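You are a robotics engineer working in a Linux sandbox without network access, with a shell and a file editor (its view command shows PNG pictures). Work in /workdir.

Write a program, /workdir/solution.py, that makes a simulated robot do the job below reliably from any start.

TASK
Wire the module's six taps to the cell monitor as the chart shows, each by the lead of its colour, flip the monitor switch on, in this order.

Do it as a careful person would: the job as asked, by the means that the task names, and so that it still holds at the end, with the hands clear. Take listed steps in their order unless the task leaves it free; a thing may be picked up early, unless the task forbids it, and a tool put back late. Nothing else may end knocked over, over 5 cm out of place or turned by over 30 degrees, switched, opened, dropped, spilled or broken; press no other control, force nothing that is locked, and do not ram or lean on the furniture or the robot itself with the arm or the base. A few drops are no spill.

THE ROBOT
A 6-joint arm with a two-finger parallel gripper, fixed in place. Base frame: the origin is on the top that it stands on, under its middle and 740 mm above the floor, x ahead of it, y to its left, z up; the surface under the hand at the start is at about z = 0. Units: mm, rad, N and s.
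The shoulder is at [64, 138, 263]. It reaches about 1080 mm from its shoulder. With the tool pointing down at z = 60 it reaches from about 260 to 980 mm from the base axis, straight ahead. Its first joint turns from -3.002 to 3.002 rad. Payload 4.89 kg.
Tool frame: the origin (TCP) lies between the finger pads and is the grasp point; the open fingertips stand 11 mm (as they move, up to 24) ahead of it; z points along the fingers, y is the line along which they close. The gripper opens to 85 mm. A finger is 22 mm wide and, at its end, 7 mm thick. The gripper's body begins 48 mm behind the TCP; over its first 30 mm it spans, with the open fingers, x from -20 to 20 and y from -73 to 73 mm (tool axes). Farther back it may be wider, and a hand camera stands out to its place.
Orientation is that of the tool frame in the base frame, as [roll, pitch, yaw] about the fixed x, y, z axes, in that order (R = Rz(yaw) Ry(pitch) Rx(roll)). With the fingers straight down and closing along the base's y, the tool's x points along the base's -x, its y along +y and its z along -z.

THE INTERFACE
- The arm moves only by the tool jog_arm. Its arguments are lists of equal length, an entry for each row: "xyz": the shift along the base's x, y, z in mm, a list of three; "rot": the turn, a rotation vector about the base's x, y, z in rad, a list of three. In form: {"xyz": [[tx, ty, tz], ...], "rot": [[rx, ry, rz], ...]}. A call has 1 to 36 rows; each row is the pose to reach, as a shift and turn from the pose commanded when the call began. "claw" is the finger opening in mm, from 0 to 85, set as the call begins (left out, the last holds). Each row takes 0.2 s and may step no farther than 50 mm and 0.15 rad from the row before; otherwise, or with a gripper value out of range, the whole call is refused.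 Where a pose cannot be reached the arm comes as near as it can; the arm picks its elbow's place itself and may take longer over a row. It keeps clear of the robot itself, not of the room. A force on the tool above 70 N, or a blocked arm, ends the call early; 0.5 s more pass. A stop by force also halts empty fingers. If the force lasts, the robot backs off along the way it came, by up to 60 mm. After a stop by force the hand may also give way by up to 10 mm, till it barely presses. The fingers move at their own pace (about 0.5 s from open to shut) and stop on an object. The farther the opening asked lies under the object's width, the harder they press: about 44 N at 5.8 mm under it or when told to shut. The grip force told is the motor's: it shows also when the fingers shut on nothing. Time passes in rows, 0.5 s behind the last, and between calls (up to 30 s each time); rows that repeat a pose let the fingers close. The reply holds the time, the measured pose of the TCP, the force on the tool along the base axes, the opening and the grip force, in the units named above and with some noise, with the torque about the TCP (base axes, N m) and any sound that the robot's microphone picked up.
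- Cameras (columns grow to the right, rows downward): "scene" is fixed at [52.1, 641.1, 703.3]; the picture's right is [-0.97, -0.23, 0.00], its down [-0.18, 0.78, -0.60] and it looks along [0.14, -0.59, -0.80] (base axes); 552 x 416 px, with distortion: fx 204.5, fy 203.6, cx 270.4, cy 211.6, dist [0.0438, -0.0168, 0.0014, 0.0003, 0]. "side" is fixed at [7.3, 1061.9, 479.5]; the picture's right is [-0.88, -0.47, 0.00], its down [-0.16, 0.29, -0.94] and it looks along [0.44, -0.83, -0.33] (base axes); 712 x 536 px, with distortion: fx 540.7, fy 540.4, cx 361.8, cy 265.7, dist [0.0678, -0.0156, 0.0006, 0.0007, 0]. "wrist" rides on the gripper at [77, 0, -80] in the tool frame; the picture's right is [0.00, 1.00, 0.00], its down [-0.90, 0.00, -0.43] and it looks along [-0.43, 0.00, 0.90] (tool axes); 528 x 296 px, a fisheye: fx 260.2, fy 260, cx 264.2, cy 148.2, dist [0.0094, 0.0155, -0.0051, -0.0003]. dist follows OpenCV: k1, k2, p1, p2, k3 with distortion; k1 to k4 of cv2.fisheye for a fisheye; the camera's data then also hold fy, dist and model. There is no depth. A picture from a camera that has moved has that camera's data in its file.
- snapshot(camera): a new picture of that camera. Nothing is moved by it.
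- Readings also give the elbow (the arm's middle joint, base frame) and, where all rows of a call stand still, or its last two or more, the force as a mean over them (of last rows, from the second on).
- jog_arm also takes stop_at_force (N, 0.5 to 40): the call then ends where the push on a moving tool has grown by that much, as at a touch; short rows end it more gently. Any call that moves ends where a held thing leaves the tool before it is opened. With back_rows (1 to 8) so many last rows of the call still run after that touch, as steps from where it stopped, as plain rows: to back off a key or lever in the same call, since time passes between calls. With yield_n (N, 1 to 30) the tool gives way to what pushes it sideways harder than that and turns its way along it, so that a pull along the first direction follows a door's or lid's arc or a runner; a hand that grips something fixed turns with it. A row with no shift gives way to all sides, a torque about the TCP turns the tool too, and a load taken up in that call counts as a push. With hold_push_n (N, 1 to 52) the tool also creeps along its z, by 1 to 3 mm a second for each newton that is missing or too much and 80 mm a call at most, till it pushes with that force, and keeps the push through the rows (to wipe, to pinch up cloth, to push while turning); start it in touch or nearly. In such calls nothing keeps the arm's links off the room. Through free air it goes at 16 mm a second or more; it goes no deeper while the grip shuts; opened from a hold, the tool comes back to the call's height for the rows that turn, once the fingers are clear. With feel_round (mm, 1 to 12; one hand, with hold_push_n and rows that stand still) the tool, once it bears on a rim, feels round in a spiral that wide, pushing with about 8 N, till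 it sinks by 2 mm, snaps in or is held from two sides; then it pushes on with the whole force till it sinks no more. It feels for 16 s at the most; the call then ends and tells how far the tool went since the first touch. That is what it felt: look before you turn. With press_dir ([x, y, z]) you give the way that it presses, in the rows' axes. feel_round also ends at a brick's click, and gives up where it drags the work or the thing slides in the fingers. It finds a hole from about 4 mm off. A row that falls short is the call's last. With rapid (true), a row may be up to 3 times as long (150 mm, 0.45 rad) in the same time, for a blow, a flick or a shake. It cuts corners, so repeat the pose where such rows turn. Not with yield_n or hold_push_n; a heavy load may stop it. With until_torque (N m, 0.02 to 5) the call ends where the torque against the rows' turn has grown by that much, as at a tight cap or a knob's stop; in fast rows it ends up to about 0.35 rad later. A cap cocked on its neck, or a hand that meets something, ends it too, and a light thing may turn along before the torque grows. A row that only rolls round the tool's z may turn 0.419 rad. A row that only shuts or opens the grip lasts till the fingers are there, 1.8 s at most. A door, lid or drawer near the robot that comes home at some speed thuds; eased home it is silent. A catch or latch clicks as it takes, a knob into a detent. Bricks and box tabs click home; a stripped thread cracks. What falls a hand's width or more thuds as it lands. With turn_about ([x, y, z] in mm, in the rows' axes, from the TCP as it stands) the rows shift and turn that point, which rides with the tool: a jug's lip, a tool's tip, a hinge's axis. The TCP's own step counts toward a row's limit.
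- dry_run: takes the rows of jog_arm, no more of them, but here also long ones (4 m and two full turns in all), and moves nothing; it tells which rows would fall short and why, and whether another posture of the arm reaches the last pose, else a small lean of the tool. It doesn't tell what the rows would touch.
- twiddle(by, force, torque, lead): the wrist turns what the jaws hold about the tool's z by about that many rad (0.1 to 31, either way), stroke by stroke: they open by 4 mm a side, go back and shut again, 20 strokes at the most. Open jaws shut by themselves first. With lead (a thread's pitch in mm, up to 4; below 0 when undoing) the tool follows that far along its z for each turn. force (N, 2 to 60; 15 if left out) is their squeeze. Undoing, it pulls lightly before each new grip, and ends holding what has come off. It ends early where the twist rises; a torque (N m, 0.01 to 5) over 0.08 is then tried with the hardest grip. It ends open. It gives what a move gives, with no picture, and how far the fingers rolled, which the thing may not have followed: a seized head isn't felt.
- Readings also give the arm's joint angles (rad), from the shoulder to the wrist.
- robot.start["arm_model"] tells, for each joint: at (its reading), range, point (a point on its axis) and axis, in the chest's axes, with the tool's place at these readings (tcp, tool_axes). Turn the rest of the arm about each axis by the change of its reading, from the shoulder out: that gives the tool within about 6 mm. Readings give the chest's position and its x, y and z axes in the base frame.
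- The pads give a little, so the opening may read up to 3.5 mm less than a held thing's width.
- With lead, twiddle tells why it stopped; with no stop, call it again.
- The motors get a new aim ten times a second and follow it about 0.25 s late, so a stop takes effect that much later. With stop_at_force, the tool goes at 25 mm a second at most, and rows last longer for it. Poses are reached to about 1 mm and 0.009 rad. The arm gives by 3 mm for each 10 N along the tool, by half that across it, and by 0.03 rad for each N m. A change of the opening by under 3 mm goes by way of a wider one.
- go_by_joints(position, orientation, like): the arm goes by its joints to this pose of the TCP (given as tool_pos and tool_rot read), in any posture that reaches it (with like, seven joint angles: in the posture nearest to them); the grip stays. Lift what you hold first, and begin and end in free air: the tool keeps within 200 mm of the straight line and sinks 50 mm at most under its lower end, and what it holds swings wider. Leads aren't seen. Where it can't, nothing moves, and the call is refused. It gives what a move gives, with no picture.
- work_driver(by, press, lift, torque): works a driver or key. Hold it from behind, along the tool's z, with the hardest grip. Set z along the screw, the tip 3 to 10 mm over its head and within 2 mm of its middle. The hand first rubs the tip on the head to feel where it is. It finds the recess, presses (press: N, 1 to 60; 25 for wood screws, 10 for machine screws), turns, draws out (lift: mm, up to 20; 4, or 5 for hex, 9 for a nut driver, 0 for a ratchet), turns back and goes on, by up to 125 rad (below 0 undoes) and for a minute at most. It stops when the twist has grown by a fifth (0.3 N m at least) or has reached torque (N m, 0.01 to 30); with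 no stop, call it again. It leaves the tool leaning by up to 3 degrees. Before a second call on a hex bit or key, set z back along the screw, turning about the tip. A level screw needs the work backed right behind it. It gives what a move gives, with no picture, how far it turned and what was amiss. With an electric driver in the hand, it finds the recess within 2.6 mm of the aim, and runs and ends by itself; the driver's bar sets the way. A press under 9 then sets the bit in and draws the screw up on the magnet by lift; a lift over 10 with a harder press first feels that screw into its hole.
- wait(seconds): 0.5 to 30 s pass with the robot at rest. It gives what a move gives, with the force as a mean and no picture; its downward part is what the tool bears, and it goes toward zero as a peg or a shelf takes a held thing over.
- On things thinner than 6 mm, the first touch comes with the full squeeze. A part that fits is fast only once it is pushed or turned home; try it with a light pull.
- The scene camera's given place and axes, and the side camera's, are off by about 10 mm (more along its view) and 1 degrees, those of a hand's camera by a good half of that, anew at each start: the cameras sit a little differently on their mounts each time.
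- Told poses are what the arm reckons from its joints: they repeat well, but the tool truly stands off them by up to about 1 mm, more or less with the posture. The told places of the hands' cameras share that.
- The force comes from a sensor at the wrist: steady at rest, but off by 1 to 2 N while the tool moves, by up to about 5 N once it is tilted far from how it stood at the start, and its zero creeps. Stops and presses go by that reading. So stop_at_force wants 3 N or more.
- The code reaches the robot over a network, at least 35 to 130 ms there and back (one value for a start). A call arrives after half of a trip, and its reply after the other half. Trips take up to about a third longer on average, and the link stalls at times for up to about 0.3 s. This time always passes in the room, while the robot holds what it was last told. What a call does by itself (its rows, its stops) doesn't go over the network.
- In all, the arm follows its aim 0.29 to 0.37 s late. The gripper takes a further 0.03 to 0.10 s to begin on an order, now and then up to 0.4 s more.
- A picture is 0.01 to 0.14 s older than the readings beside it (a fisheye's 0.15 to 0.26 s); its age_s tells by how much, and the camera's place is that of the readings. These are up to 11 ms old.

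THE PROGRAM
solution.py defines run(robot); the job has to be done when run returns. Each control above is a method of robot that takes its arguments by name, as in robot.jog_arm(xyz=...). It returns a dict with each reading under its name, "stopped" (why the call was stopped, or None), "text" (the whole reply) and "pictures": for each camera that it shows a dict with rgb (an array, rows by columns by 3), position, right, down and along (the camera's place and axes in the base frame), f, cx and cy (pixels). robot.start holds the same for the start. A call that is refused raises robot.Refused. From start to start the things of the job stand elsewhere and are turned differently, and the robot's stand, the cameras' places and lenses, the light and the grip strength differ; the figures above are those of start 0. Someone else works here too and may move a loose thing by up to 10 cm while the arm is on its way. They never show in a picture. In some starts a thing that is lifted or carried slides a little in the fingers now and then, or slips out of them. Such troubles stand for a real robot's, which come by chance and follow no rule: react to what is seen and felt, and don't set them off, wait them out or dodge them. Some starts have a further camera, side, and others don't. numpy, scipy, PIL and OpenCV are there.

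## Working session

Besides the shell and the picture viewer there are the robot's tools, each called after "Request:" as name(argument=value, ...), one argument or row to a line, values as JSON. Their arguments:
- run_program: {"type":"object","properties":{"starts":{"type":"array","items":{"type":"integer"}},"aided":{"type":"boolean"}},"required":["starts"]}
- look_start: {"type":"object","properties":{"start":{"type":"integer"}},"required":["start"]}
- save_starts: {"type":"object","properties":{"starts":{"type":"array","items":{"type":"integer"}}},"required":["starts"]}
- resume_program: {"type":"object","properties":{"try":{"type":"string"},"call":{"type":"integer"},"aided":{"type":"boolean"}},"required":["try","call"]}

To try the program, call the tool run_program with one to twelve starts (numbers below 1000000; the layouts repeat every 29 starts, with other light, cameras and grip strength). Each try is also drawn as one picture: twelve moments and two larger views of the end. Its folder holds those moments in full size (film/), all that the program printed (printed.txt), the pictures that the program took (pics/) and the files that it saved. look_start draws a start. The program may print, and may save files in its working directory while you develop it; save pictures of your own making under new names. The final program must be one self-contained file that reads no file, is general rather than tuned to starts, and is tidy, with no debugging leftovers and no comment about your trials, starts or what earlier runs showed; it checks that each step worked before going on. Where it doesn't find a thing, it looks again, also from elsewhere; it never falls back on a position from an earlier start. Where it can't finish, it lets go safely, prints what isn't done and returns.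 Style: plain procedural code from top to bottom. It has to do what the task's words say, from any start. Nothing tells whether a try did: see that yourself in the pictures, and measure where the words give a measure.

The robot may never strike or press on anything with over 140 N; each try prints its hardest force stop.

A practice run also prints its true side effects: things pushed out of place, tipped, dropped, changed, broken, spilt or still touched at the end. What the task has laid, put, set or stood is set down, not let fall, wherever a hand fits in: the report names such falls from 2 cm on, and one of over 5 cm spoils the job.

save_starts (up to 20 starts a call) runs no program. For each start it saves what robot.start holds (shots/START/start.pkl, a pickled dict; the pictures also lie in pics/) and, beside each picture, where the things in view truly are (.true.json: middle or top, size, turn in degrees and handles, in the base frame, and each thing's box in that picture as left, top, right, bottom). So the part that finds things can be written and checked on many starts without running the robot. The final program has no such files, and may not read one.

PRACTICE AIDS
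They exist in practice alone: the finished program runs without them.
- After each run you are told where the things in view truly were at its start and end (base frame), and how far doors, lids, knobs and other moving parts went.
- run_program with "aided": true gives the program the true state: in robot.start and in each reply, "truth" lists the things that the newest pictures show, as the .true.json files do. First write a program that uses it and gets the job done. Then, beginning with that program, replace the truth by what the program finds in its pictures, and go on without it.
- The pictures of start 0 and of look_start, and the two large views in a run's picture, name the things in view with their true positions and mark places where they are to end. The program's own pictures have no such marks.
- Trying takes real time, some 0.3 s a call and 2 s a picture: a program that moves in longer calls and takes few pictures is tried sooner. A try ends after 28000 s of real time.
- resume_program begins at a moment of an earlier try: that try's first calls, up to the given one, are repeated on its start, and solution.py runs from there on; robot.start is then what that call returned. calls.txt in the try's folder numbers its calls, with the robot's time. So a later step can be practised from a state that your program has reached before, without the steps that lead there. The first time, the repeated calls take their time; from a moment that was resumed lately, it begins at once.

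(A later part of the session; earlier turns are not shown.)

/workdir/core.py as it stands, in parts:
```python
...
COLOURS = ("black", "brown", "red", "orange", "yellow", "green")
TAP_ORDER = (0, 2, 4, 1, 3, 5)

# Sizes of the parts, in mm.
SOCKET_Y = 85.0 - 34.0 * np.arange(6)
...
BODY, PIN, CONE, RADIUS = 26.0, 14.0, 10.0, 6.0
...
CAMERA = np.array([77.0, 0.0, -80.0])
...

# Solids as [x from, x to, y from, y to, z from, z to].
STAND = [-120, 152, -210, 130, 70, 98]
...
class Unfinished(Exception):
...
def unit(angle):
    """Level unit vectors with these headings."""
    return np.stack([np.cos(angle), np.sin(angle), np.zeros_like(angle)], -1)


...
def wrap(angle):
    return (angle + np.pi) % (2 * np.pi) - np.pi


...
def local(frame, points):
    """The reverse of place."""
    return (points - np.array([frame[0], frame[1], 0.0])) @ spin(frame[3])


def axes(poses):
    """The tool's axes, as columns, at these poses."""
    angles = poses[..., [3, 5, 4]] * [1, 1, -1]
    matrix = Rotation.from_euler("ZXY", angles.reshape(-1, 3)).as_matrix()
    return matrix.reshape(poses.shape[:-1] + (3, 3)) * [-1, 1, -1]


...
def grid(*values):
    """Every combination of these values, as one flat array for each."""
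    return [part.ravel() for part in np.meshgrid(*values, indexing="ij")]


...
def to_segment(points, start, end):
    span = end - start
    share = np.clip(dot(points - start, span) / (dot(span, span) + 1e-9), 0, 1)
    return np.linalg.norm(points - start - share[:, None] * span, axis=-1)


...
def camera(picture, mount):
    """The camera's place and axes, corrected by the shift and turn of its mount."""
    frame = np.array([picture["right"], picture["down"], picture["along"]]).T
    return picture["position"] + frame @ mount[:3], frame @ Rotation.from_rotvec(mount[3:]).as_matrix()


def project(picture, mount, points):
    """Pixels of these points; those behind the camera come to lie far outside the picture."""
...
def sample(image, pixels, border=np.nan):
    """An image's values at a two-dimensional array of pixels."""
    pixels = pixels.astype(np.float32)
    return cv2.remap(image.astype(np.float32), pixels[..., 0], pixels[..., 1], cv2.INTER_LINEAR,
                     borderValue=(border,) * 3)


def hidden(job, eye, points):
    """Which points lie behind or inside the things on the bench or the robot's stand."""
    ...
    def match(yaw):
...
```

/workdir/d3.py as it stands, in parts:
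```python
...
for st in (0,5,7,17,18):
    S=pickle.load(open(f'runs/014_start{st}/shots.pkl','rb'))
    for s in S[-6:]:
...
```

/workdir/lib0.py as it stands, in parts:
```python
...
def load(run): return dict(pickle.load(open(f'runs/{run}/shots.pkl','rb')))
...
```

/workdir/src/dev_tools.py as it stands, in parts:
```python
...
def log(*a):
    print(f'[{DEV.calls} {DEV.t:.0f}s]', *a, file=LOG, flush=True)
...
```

View /workdir/a.png

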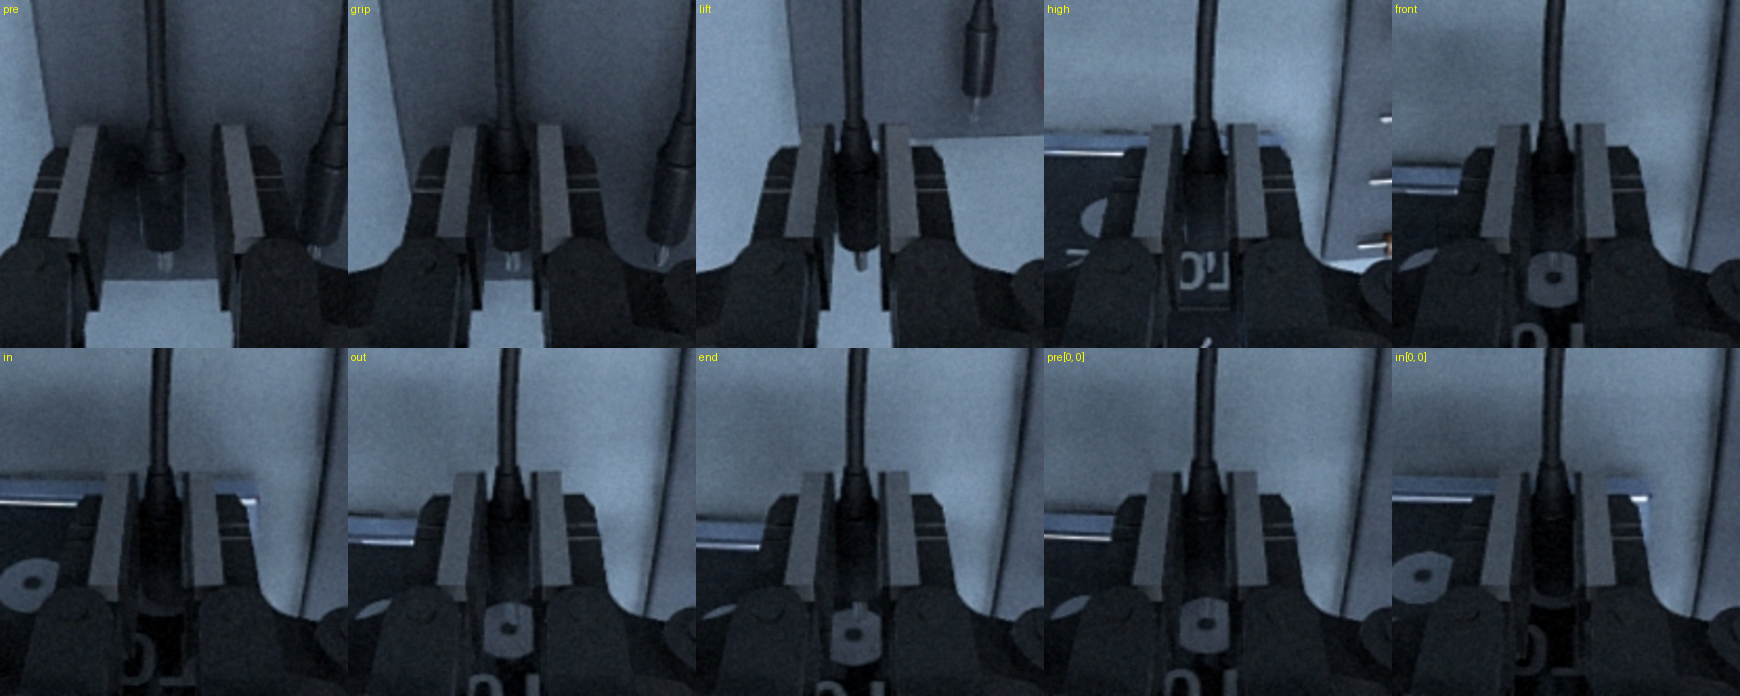

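```bash
cd /workdir && cat > src/p5_plugs.py <<'E'
# ---------------------------------------------------------------- finding the plugs

def balanced(picture):
    """The picture with the cast of the light taken out, going by the grey bench and mats."""
    grey = np.median(picture["rgb"][:len(picture["rgb"]) // 2], (0, 1)) + 1.0
    return (picture["rgb"] * grey.mean() / grey).astype(np.float32)


def lead_of(image):
    """For each pixel, the number of the lead that has its colour; what is grey counts as black."""
    hue, saturation, value = np.moveaxis(cv2.cvtColor(image, cv2.COLOR_RGB2HSV), -1, 0)
    hue = (hue + 60) % 360 - 60
    return np.select([(saturation < 0.25) | (saturation * value < 14), abs(hue + 3) < 13,
                      (abs(hue - 22) < 12) & (saturation < 0.65), abs(hue - 22) < 12, abs(hue - 50) < 16,
                      abs(hue - 130) < 40], [0, 2, 1, 3, 4, 5], -1)


def likeness(image, lead):
    """A grey image that is the brighter, the more a pixel has of this lead's colour."""
    if lead == 0:
        return -np.log(image.max(-1) + 4)
    return image @ np.cos(np.radians(HUES[lead] - np.array([0, 120, 240], np.float32)))


def behind_fingers(job, points):
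    x, y, z = np.moveaxis((points - job.pose[:3]) @ axes(job.pose) - CAMERA, -1, 0)
    return (-x > 0.6 * z) & ((abs(y) > (job.opening / 2 - 1) / 105 * z) | (-x > 1.2 * z))


def outline_steps(grey, middles, headings, inner, outer):
    """How much brighter an image of 1 mm pixels is at the inner points of a plug than at the outer."""
    cos, sin = np.cos(headings)[:, None], np.sin(headings)[:, None]
    inside, outside = (sample(grey, middles[:, None] + np.dstack([x * cos - y * sin, x * sin + y * cos]))
                       for x, y in (inner.T + [[BODY / 2], [0]], outer.T + [[BODY / 2], [0]]))
    return inside - outside


def fit_outline(grey, middle, heading, scale, sight):
    """Shift and turn a plug till its flanks and its front edge lie on the image's edges."""
    flanks = np.c_[tuple(grid(np.arange(-24.0, -1.0, 2.0), [-RADIUS, RADIUS]))]
    overhang = 4.2 * abs(sight @ unit(heading) / sight[2])
    front = np.c_[overhang + np.zeros(4), [-4.5, -3.5, 3.5, 4.5]]
    turn, aside = grid(np.radians(np.arange(-9, 9.1, 0.75)), np.arange(-2.5, 2.6, 0.25))
    middles = middle + aside[:, None] * unit(heading + np.pi / 2)[:2]
    steps = outline_steps(grey, middles, heading + turn, flanks * [1, 0.8], flanks * [1, 1.2])
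    best = np.nansum(np.tanh(steps / scale / 3), 1).argmax()
    middle, heading = middles[best], heading + turn[best]
    middles = middle + np.arange(-4, 4.1, 0.25)[:, None] * unit(heading)[:2]
    steps = outline_steps(grey, middles, heading + middles[:, 0] * 0, front - [1.5, 0], front + [1.5, 0])
    return middles[np.nansum(np.tanh(steps / scale / 3), 1).argmax()], heading


def find_plugs(job, picture, around, span=200):
    """The plugs that a new picture shows near a point and at its height: their lead, frame and match."""
    eye = camera(picture, job.mount)[0]
    x, y = np.meshgrid(*2 * [np.arange(-span, span + 1.0)])
    points = around + np.dstack([x, y, x * 0])
    plane = sample(balanced(picture), project(picture, job.mount, points))
    steep = np.linalg.norm(points - eye, axis=2) < 1.9 * (eye[2] - around[2])
    plane[behind_fingers(job, points) | hidden(job, eye, points) | ~steep] = np.nan
    smooth = cv2.GaussianBlur(plane, (7, 7), 1.8)
    leads = np.where(np.isfinite(smooth).all(-1), lead_of(np.nan_to_num(smooth)), -1)
    plugs = []
    for lead in range(6):
        grey = cv2.GaussianBlur(likeness(plane, lead), (3, 3), 0.7)
        level = np.nan_to_num(likeness(smooth, lead), nan=-10)
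        ridge = cv2.morphologyEx(level, cv2.MORPH_TOPHAT, np.ones((21, 21)))
        scales = np.full(level.shape, 0.2) if lead == 0 else 0.5 * level
        wide = cv2.erode(((leads == lead) & (ridge > 0.5 * scales)).astype(np.uint8), np.ones((3, 3)))
        rows, columns = np.nonzero(wide * ((x + y) % 2 == 0))
        if not len(rows):
            continue
        keep = np.linspace(0, len(rows) - 1, min(len(rows), 20000)).astype(int)
        middles, scale = np.c_[columns, rows][keep].astype(float), scales[rows, columns][keep]
        headings = np.radians(np.arange(0, 360, 10))
        scores = np.array([np.nan_to_num(np.clip(outline_steps(
            grey, middles, heading + scale * 0, OUTLINE[:, :2], OUTLINE[:, 2:]) / scale[:, None], -1, 1)).mean(1)
            for heading in headings])
        for _ in range(3):
            turn, best = np.unravel_index(scores.argmax(), scores.shape)
            if scores.max() < MATCH:
                break
            sight = around + np.r_[middles[best] - span, 0] - eye
            middle, heading = fit_outline(grey, middles[best], headings[turn], scale[best], sight)
            shoulder = around + np.r_[middle - span, 0] + BODY / 2 * unit(heading)
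            plugs.append(SimpleNamespace(lead=lead, frame=np.r_[shoulder, heading], match=scores.max(), eye=eye))
            scores[:, to_segment(middles, middle - 16 * unit(heading)[:2], middle + 10 * unit(heading)[:2]) < 9] = 0
    return plugs


E
python - <<'E'
s=open('/workdir/src/p1_head.py').read()
s=s.replace("TAP_ORDER = (0, 2, 4, 1, 3, 5)\n","TAP_ORDER = (0, 2, 4, 1, 3, 5)\nHUES = (None, 22, 0, 20, 45, 135)\n")
s=s.replace('''# Solids as''','''# Pairs of points on a plug and just beside it, as x, y, x, y in its frame: flanks, front, back and cable.
OUTLINE = np.array([[x, 3 * side, x, 9.5 * side] for x in (-3, -10, -16, -23) for side in (-1, 1)]
                   + [[-3, 3.5 * side, x, 5 * side] for x in (5, 7, 9) for side in (-1, 1)]
                   + [[-23, 3.5 * side, x, 5.5 * side] for x in (-37, -41) for side in (-1, 1)]
                   + [[x, 0, x, 7.5 * side] for x in (-31, -35, -39) for side in (-1, 1)])
MATCH = 0.6

# Solids as''')
open('/workdir/src/p1_head.py','w').write(s)
E
cat src/p[1-5]_*.py > core.py && cat > d4.py <<'E'
import pickle,core,sys,glob,time
from core import *
np.set_printoptions(suppress=True,precision=1,linewidth=200)
res=[]
for st in (0,5,7,17,18):
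    S=pickle.load(open(f'runs/014_start{st}/shots.pkl','rb'))
    for s in S[-6:]+S[1:4]:
        pic=s['pic']; job=SimpleNamespace(mount=S[-1]['mount'],panels=S[-1]['panels'],pose=s['pose'],opening=s['opening'])
        eye,fr=camera(pic,job.mount); c=eye+fr[:,2]*(14-eye[2])/fr[2,2]
        t0=time.time(); P=find_plugs(job,pic,np.r_[c[:2],14.],220); dt=time.time()-t0
        T=[]
        for t in {str(t):t for q in S for t in q['truth']}.values():
            if 'plug' in t['name']:
                h=np.radians(t['yaw']+90); T.append((COLOURS.index(t['name'].split()[0]),np.r_[np.array(t['centre'])+11*unit(h),h]))
        out=[]
        for p in P:
            d=[np.linalg.norm(p.frame[:2]-f[:2]) for l,f in T]; k=np.argmin(d)
            if d[k]<8 and T[k][0]==p.lead:
                e=local(T[k][1],p.frame[:3]); out.append(f'{COLOURS[p.lead][:3]} {p.match:.2f}({e[0]:.1f},{e[1]:.1f},{np.degrees(wrap(p.frame[3]-T[k][1][3])):.0f})'); res.append((p.lead,p.match,e[0],e[1],np.degrees(wrap(p.frame[3]-T[k][1][3]))))
            elif p.lead==5: out.append(f'gre {p.match:.2f}')
            else: out.append(f'FALSE-{COLOURS[p.lead]} {p.match:.2f} {d[k]:.0f}')
        if s['tag'] in ((-30,440),(-30,-190)) or 'FALSE' in str(out): print(st,s['tag'],f'{dt:.1f}s',' '.join(out))
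res=np.array(res); np.set_printoptions(precision=2)
for l in range(5): r=res[res[:,0]==l]; print(COLOURS[l],len(r),r[:,1:].mean(0),r[:,1:].std(0),r[:,1].min(),abs(r[:,2:]).max(0))
E
python d4.py
```

```text
0 (-30, 440) 0.5s bla 1.00(-1.7,0.4,1) FALSE-black 0.91 25 FALSE-black 0.78 18 bro 1.00(-1.7,0.6,2) bro 1.00(-1.7,0.6,2) FALSE-brown 0.92 182 red 1.00(-1.7,0.4,1) red 1.00(-1.7,0.0,-2) FALSE-red 0.74 230
0 (-80, 430) 0.5s FALSE-black 1.00 36 bla 1.00(-0.9,-0.2,-1) FALSE-black 0.94 37 bro 1.00(-1.0,0.4,2) bro 1.00(-1.2,1.4,2) FALSE-brown 0.69 24 red 1.00(-0.9,0.1,1) red 1.00(-0.9,0.1,1) FALSE-red 0.63 54
0 (20, 430) 0.5s FALSE-black 1.00 33 FALSE-black 1.00 33 FALSE-black 0.96 48 bro 1.00(-0.9,0.2,1) bro 1.00(-1.1,0.3,2) FALSE-brown 0.68 53 red 1.00(-0.1,0.1,-1) red 1.00(-0.9,0.4,1) FALSE-red 0.67 56
0 (-30, -190) 0.6s FALSE-black 0.90 97 FALSE-black 0.84 43 FALSE-black 0.79 81 FALSE-brown 0.80 114 FALSE-brown 0.72 162 FALSE-brown 0.72 181 ora 1.00(-0.4,-0.5,2) ora 1.00(-0.4,-0.5,2) FALSE-orange 0.78 91 yel 1.00(-0.4,-1.0,1) FALSE-yellow 0.74 93 FALSE-yellow 0.73 66 gre 1.00 gre 1.00 gre 0.85
0 (-80, -180) 0.5s FALSE-black 0.89 18 FALSE-black 0.87 25 FALSE-black 0.72 25 FALSE-brown 0.65 131 FALSE-brown 0.63 96 ora 1.00(0.9,-0.1,1) FALSE-orange 0.71 53 FALSE-orange 0.70 106 yel 1.00(0.9,-0.1,1) yel 0.71(0.9,-0.9,-2) FALSE-yellow 0.64 60 gre 0.79 gre 0.73 gre 0.69
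0 (20, -180) 0.5s FALSE-black 1.00 41 FALSE-black 0.99 28 FALSE-black 0.99 75 FALSE-brown 0.61 18 ora 1.00(1.4,-0.2,1) ora 1.00(1.4,-0.2,1) FALSE-orange 0.63 53 yel 1.00(0.6,1.8,4) yel 1.00(1.4,0.3,1) FALSE-yellow 0.67 25 gre 1.00 gre 1.00 gre 0.65
0 None 0.5s FALSE-black 0.85 50 FALSE-black 0.83 15 FALSE-black 0.74 33 FALSE-brown 0.80 15 FALSE-brown 0.78 12 ora 1.00(-3.6,-1.4,1) ora 1.00(-3.6,-1.5,2) yel 1.00(-3.8,-1.4,1) yel 1.00(-4.6,-1.4,1) FALSE-yellow 0.79 12 gre 1.00
0 None 0.5s bla 1.00(4.1,0.1,1) bla 1.00(0.6,0.4,2) FALSE-black 0.99 36 FALSE-brown 1.00 27 FALSE-brown 0.72 46 red 1.00(-6.4,0.1,1) red 1.00(-6.4,0.1,-1) FALSE-red 0.77 11
0 None 0.5s FALSE-black 0.97 31 FALSE-black 0.91 14 FALSE-black 0.88 35 bro 1.00(-4.7,0.6,2) bro 1.00(-4.7,0.5,-1) FALSE-brown 0.71 75 red 1.00(-4.2,0.0,-1) red 0.71(-4.2,0.3,1) FALSE-red 0.65 76
5 (-30, 440) 0.6s bla 1.00(0.2,0.5,1) FALSE-black 0.92 28 FALSE-black 0.83 42 bro 1.00(0.4,1.8,1) bro 1.00(1.1,1.2,1) FALSE-brown 0.88 165 red 1.00(0.6,0.6,-2) red 1.00(0.7,1.5,1) FALSE-red 0.73 229
5 (-80, 430) 0.5s bla 1.00(3.0,0.6,0) bla 1.00(1.2,1.0,0) FALSE-black 0.91 32 bro 1.00(0.8,2.7,0) bro 1.00(1.7,1.5,1) FALSE-brown 0.63 21 red 1.00(0.9,1.3,1) red 1.00(1.0,1.6,1) FALSE-red 0.60 54
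5 (20, 430) 0.4s FALSE-black 1.00 23 FALSE-black 1.00 35 FALSE-black 1.00 48 bro 1.00(0.5,1.4,1) bro 1.00(1.3,1.0,0) FALSE-brown 0.68 53 red 1.00(0.7,0.8,-1) red 1.00(1.0,1.4,1) FALSE-red 0.67 55
5 (-30, -190) 0.6s FALSE-black 0.87 41 FALSE-black 0.82 45 FALSE-black 0.76 95 FALSE-brown 0.81 249 FALSE-brown 0.81 250 FALSE-brown 0.70 95 ora 1.00(-1.3,-1.8,-1) ora 1.00(-1.2,-0.9,0) yel 1.00(-0.6,-1.1,-1) FALSE-yellow 0.74 145 FALSE-yellow 0.71 200 gre 1.00 gre 0.99 gre 0.80
5 (-80, -180) 0.6s FALSE-black 1.00 42 FALSE-black 0.87 24 FALSE-black 0.82 64 FALSE-brown 0.71 230 ora 1.00(-0.7,-0.5,0) FALSE-orange 0.68 56 FALSE-orange 0.67 124 yel 1.00(-0.0,-0.3,-0) yel 1.00(-0.7,-0.8,-0) FALSE-yellow 0.67 191
5 (20, -180) 0.6s FALSE-black 1.00 35 FALSE-black 0.99 46 FALSE-black 0.91 86 FALSE-brown 0.61 17 ora 1.00(-0.5,-0.3,0) ora 1.00(-0.3,0.2,0) FALSE-orange 0.67 56 yel 1.00(0.7,1.1,1) yel 1.00(-0.7,2.9,6) FALSE-yellow 0.72 54 gre 1.00 gre 1.00 gre 0.62
5 None 0.6s FALSE-black 0.68 24 FALSE-black 0.64 39 FALSE-black 0.63 8 FALSE-brown 0.78 108 FALSE-brown 0.75 53 FALSE-brown 0.72 9 ora 1.00(-4.5,-1.0,1) ora 1.00(-4.8,-0.8,0) yel 1.00(-4.3,-0.3,1) gre 1.00 gre 0.83 gre 0.76
5 None 0.5s bla 1.00(4.0,0.8,1) FALSE-black 0.93 39 FALSE-black 0.90 39 bro 1.00(-3.1,1.5,0) FALSE-brown 0.82 71 FALSE-brown 0.81 50 red 1.00(-3.7,1.4,1) red 1.00(-3.1,1.5,0) FALSE-red 0.77 83
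5 None 0.5s FALSE-black 0.86 37 FALSE-black 0.85 24 FALSE-black 0.84 16 bro 1.00(-2.0,1.7,-1) bro 1.00(-1.5,1.2,1) FALSE-brown 0.79 94 red 1.00(-1.3,1.2,1) red 0.70(-0.6,1.8,1) FALSE-red 0.68 80
7 (-30, 440) 0.6s bla 1.00(2.0,1.1,1) FALSE-black 0.90 28 FALSE-black 0.86 52 bro 1.00(1.3,0.9,1) bro 1.00(1.3,1.4,1) FALSE-brown 0.92 134 red 1.00(3.0,1.1,1) red 1.00(2.3,1.4,2) FALSE-red 0.79 118
7 (-80, 430) 0.5s bla 1.00(2.4,0.5,1) bla 1.00(2.4,0.4,2) FALSE-black 0.92 38 bro 1.00(0.4,0.9,1) bro 1.00(0.2,1.9,1) FALSE-brown 0.72 23 red 1.00(1.9,0.5,1) red 1.00(1.9,1.0,2) FALSE-red 0.60 51
7 (20, 430) 0.5s FALSE-black 1.00 25 FALSE-black 1.00 32 FALSE-black 0.99 46 bro 1.00(1.0,0.1,1) bro 1.00(1.0,0.2,-0) FALSE-brown 0.69 55 red 1.00(2.7,-0.1,1) red 1.00(2.0,0.2,-0) FALSE-red 0.70 53
7 (-30, -190) 0.7s FALSE-black 0.88 41 FALSE-black 0.87 95 FALSE-black 0.83 83 FALSE-brown 0.82 66 FALSE-brown 0.82 139 FALSE-brown 0.80 93 ora 1.00(-2.7,-0.5,-1) ora 1.00(-2.2,-0.1,1) yel 1.00(-2.7,-0.1,1) FALSE-yellow 0.79 106 FALSE-yellow 0.79 69 gre 1.00 gre 1.00 gre 0.86
7 (-80, -180) 0.5s FALSE-black 0.88 36 FALSE-black 0.88 90 FALSE-black 0.88 118 FALSE-brown 0.61 29 FALSE-brown 0.60 18 ora 1.00(-0.7,-1.5,-1) ora 1.00(-0.5,-1.5,-1) FALSE-orange 0.64 53 yel 1.00(-1.2,-1.1,1) yel 1.00(-0.7,-1.1,1) FALSE-yellow 0.64 52 gre 0.87 gre 0.75 gre 0.70
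7 (20, -180) 0.6s FALSE-black 1.00 61 FALSE-black 0.93 31 FALSE-black 0.93 14 FALSE-brown 0.62 17 FALSE-brown 0.62 17 ora 1.00(-0.2,-0.2,2) ora 1.00(-0.2,-0.4,2) FALSE-orange 0.68 54 yel 1.00(-1.2,2.1,3) yel 1.00(-1.0,1.2,3) FALSE-yellow 0.70 77 gre 1.00 gre 1.00 gre 0.64
7 None 0.6s FALSE-black 0.91 14 FALSE-black 0.90 29 FALSE-black 0.85 55 FALSE-brown 0.75 10 FALSE-brown 0.73 9 FALSE-brown 0.63 59 ora 1.00(-6.4,-1.9,2) ora 1.00(-6.1,-2.4,1) FALSE-orange 0.65 59 yel 1.00(-7.1,-1.8,1) yel 1.00(-7.1,-1.8,1) FALSE-yellow 0.77 9 gre 1.00 gre 0.63
7 None 0.5s FALSE-black 1.00 24 bla 1.00(4.4,0.2,2) FALSE-black 0.89 39 bro 1.00(-3.6,0.4,1) FALSE-brown 0.73 12 red 1.00(-2.6,0.1,1) red 1.00(-2.6,0.4,1) FALSE-red 0.77 13
7 None 0.5s FALSE-black 0.94 35 FALSE-black 0.89 31 FALSE-black 0.87 29 bro 1.00(-1.7,0.1,-0) bro 1.00(-2.2,0.5,1) FALSE-brown 0.71 53 red 1.00(-0.7,0.1,-0) FALSE-red 0.63 54
17 (-30, 440) 0.6s bla 1.00(2.1,-0.0,1) FALSE-black 0.86 49 FALSE-black 0.81 46 bro 1.00(1.6,-0.4,-2) bro 1.00(1.2,-0.2,-1) FALSE-brown 0.91 173 red 1.00(1.6,-0.1,0) red 1.00(1.3,0.2,1) FALSE-red 0.79 157
17 (-80, 430) 0.5s bla 1.00(2.1,-0.6,0) bla 1.00(1.8,-0.8,1) FALSE-black 0.99 22 bro 1.00(1.3,-0.2,1) bro 1.00(1.1,0.6,1) FALSE-brown 0.84 53 red 1.00(1.3,-0.6,0) red 1.00(1.1,-0.2,0) FALSE-red 0.69 80
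17 (20, 430) 0.5s bla 1.00(3.0,4.6,-1) bla 0.99(2.0,5.3,-1) FALSE-black 0.99 51 bro 1.00(1.3,-1.0,1) bro 1.00(1.3,-0.9,1) FALSE-brown 0.65 54 red 1.00(1.3,-1.0,1) red 1.00(1.3,-1.1,0) FALSE-red 0.63 52
17 (-30, -190) 0.6s FALSE-black 0.96 44 FALSE-black 0.77 25 FALSE-black 0.76 24 FALSE-brown 0.86 89 FALSE-brown 0.85 70 FALSE-brown 0.84 157 ora 1.00(-2.8,0.2,1) ora 1.00(-1.8,-0.2,-2) FALSE-orange 0.68 59 yel 1.00(-2.8,0.2,1) yel 1.00(-2.8,0.2,1) FALSE-yellow 0.79 146 gre 1.00 gre 0.81 gre 0.78
17 (-80, -180) 0.6s FALSE-black 0.96 70 FALSE-black 0.92 27 FALSE-black 0.90 116 FALSE-brown 0.64 23 FALSE-brown 0.63 72 FALSE-brown 0.61 29 ora 1.00(-0.2,-0.4,-1) ora 1.00(-0.2,-0.9,-1) FALSE-orange 0.70 80 yel 1.00(-0.9,-0.4,-1) yel 1.00(-0.9,-0.4,-1) FALSE-yellow 0.64 50 gre 1.00 gre 0.85 gre 0.84
17 (20, -180) 0.6s FALSE-black 1.00 40 FALSE-black 1.00 23 FALSE-black 0.93 49 FALSE-brown 0.60 17 ora 1.00(-0.4,0.4,1) ora 1.00(-0.4,0.4,1) FALSE-orange 0.64 51 yel 1.00(-1.1,1.7,3) yel 1.00(-1.1,0.8,2) FALSE-yellow 0.69 26 gre 1.00 gre 1.00 gre 0.69
17 None 0.5s FALSE-black 0.86 60 FALSE-black 0.85 31 FALSE-black 0.81 37 FALSE-brown 0.70 10 FALSE-brown 0.69 11 FALSE-brown 0.64 57 ora 1.00(-5.1,-0.6,1) ora 1.00(-5.1,-0.4,2) FALSE-orange 0.66 59 yel 1.00(-5.1,-0.6,1) yel 1.00(-5.1,-0.6,1) FALSE-yellow 0.69 13 gre 0.65
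17 None 0.5s bla 1.00(5.7,-0.9,1) bla 1.00(3.7,-1.1,1) FALSE-black 0.92 41 bro 0.92(-2.3,-1.1,-2) red 1.00(-4.1,-1.0,0) red 0.99(-2.3,-0.8,-2) FALSE-red 0.78 17
17 None 0.5s FALSE-black 0.98 37 FALSE-black 0.95 14 FALSE-black 0.87 35 bro 1.00(-1.2,-0.8,0) bro 1.00(-1.2,-0.5,-2) FALSE-brown 0.77 54 red 1.00(-1.2,-0.7,1) red 1.00(-1.2,-0.8,0) FALSE-red 0.66 56
18 (-30, 440) 0.6s bla 1.00(-2.3,-0.2,0) FALSE-black 0.86 56 FALSE-black 0.84 26 bro 1.00(-0.9,-0.2,0) bro 1.00(-0.9,0.1,-1) FALSE-brown 0.82 48 red 1.00(-1.1,-0.2,0) red 1.00(-2.4,-0.2,-0) FALSE-red 0.80 252
18 (-80, 430) 0.5s FALSE-black 1.00 27 bla 1.00(-1.2,1.3,-0) FALSE-black 0.92 26 bro 1.00(0.1,2.5,1) bro 1.00(-0.3,2.4,1) FALSE-brown 0.70 56 red 1.00(0.1,1.2,0) red 1.00(-1.2,1.0,-0) FALSE-red 0.67 54
18 (20, 430) 0.5s FALSE-black 1.00 37 FALSE-black 1.00 37 FALSE-black 0.92 22 bro 1.00(-0.1,0.2,-0) bro 1.00(-0.7,1.1,-0) FALSE-brown 0.62 51 red 1.00(-0.8,0.6,0) red 1.00(-1.5,0.5,-1) FALSE-red 0.66 57
18 (-30, -190) 0.8s FALSE-black 0.86 97 FALSE-black 0.79 42 FALSE-black 0.76 73 FALSE-brown 0.79 249 FALSE-brown 0.72 197 FALSE-brown 0.71 187 ora 1.00(0.1,0.3,0) ora 1.00(0.8,0.0,1) FALSE-orange 0.75 247 yel 1.00(0.1,-0.2,-0) FALSE-yellow 0.73 189 FALSE-yellow 0.70 146 gre 1.00 gre 1.00 gre 0.83
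18 (-80, -180) 0.5s FALSE-black 0.89 23 FALSE-black 0.87 19 FALSE-black 0.83 23 ora 1.00(0.2,1.3,-1) ora 1.00(1.1,1.2,-0) FALSE-orange 0.67 54 yel 1.00(0.6,1.3,-0) yel 1.00(1.6,1.0,0) gre 0.93 gre 0.73 gre 0.68
18 (20, -180) 0.5s FALSE-black 1.00 40 FALSE-black 0.97 43 FALSE-black 0.95 73 FALSE-brown 0.62 19 FALSE-brown 0.62 18 ora 1.00(0.3,1.5,-0) ora 1.00(1.3,1.5,0) FALSE-orange 0.67 54 yel 1.00(0.9,2.0,0) yel 1.00(0.9,3.2,3) FALSE-yellow 0.72 25 gre 1.00 gre 1.00
18 None 0.5s FALSE-black 0.77 40 FALSE-black 0.76 42 FALSE-black 0.67 89 FALSE-brown 0.80 13 FALSE-brown 0.77 13 FALSE-brown 0.67 71 ora 1.00(-3.1,0.7,1) ora 1.00(-2.7,0.6,1) FALSE-orange 0.76 49 yel 1.00(-2.8,0.3,-1) FALSE-yellow 0.76 19 gre 1.00 gre 0.87 gre 0.83
18 None 0.5s bla 1.00(-2.5,1.0,-0) FALSE-black 0.94 35 FALSE-black 0.91 39 bro 0.80(-4.9,0.3,-1) red 1.00(-6.5,1.3,-1) red 1.00(-7.8,1.5,-1) FALSE-red 0.80 8
18 None 0.5s FALSE-black 0.89 33 FALSE-black 0.85 29 FALSE-black 0.84 7 bro 1.00(-4.3,1.4,-1) bro 1.00(-4.3,2.0,-0) FALSE-brown 0.82 51 red 1.00(-4.3,0.9,-1) red 1.00(-5.0,1.3,-0) FALSE-red 0.71 128
black 22 [1.   1.63 0.65 0.45] [0.   2.2  1.5  0.82] 0.9929404060045878 [5.67 5.33 2.  ]
brown 44 [ 0.99 -0.76  0.69  0.22] [0.03 1.9  0.93 0.91] 0.8032630085945129 [4.93 2.73 1.5 ]
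red 49 [ 0.99 -1.12  0.43  0.12] [0.06 2.61 0.78 0.84] 0.7036749720573425 [7.82 1.83 2.  ]
orange 38 [ 1.   -1.44 -0.33  0.39] [0.   2.16 0.91 0.87] 1.0 [6.39 2.36 1.5 ]
yellow 34 [ 0.99 -1.49  0.14  0.86] [0.05 2.33 1.29 1.54] 0.7083333134651184 [7.13 3.22 5.75]
```

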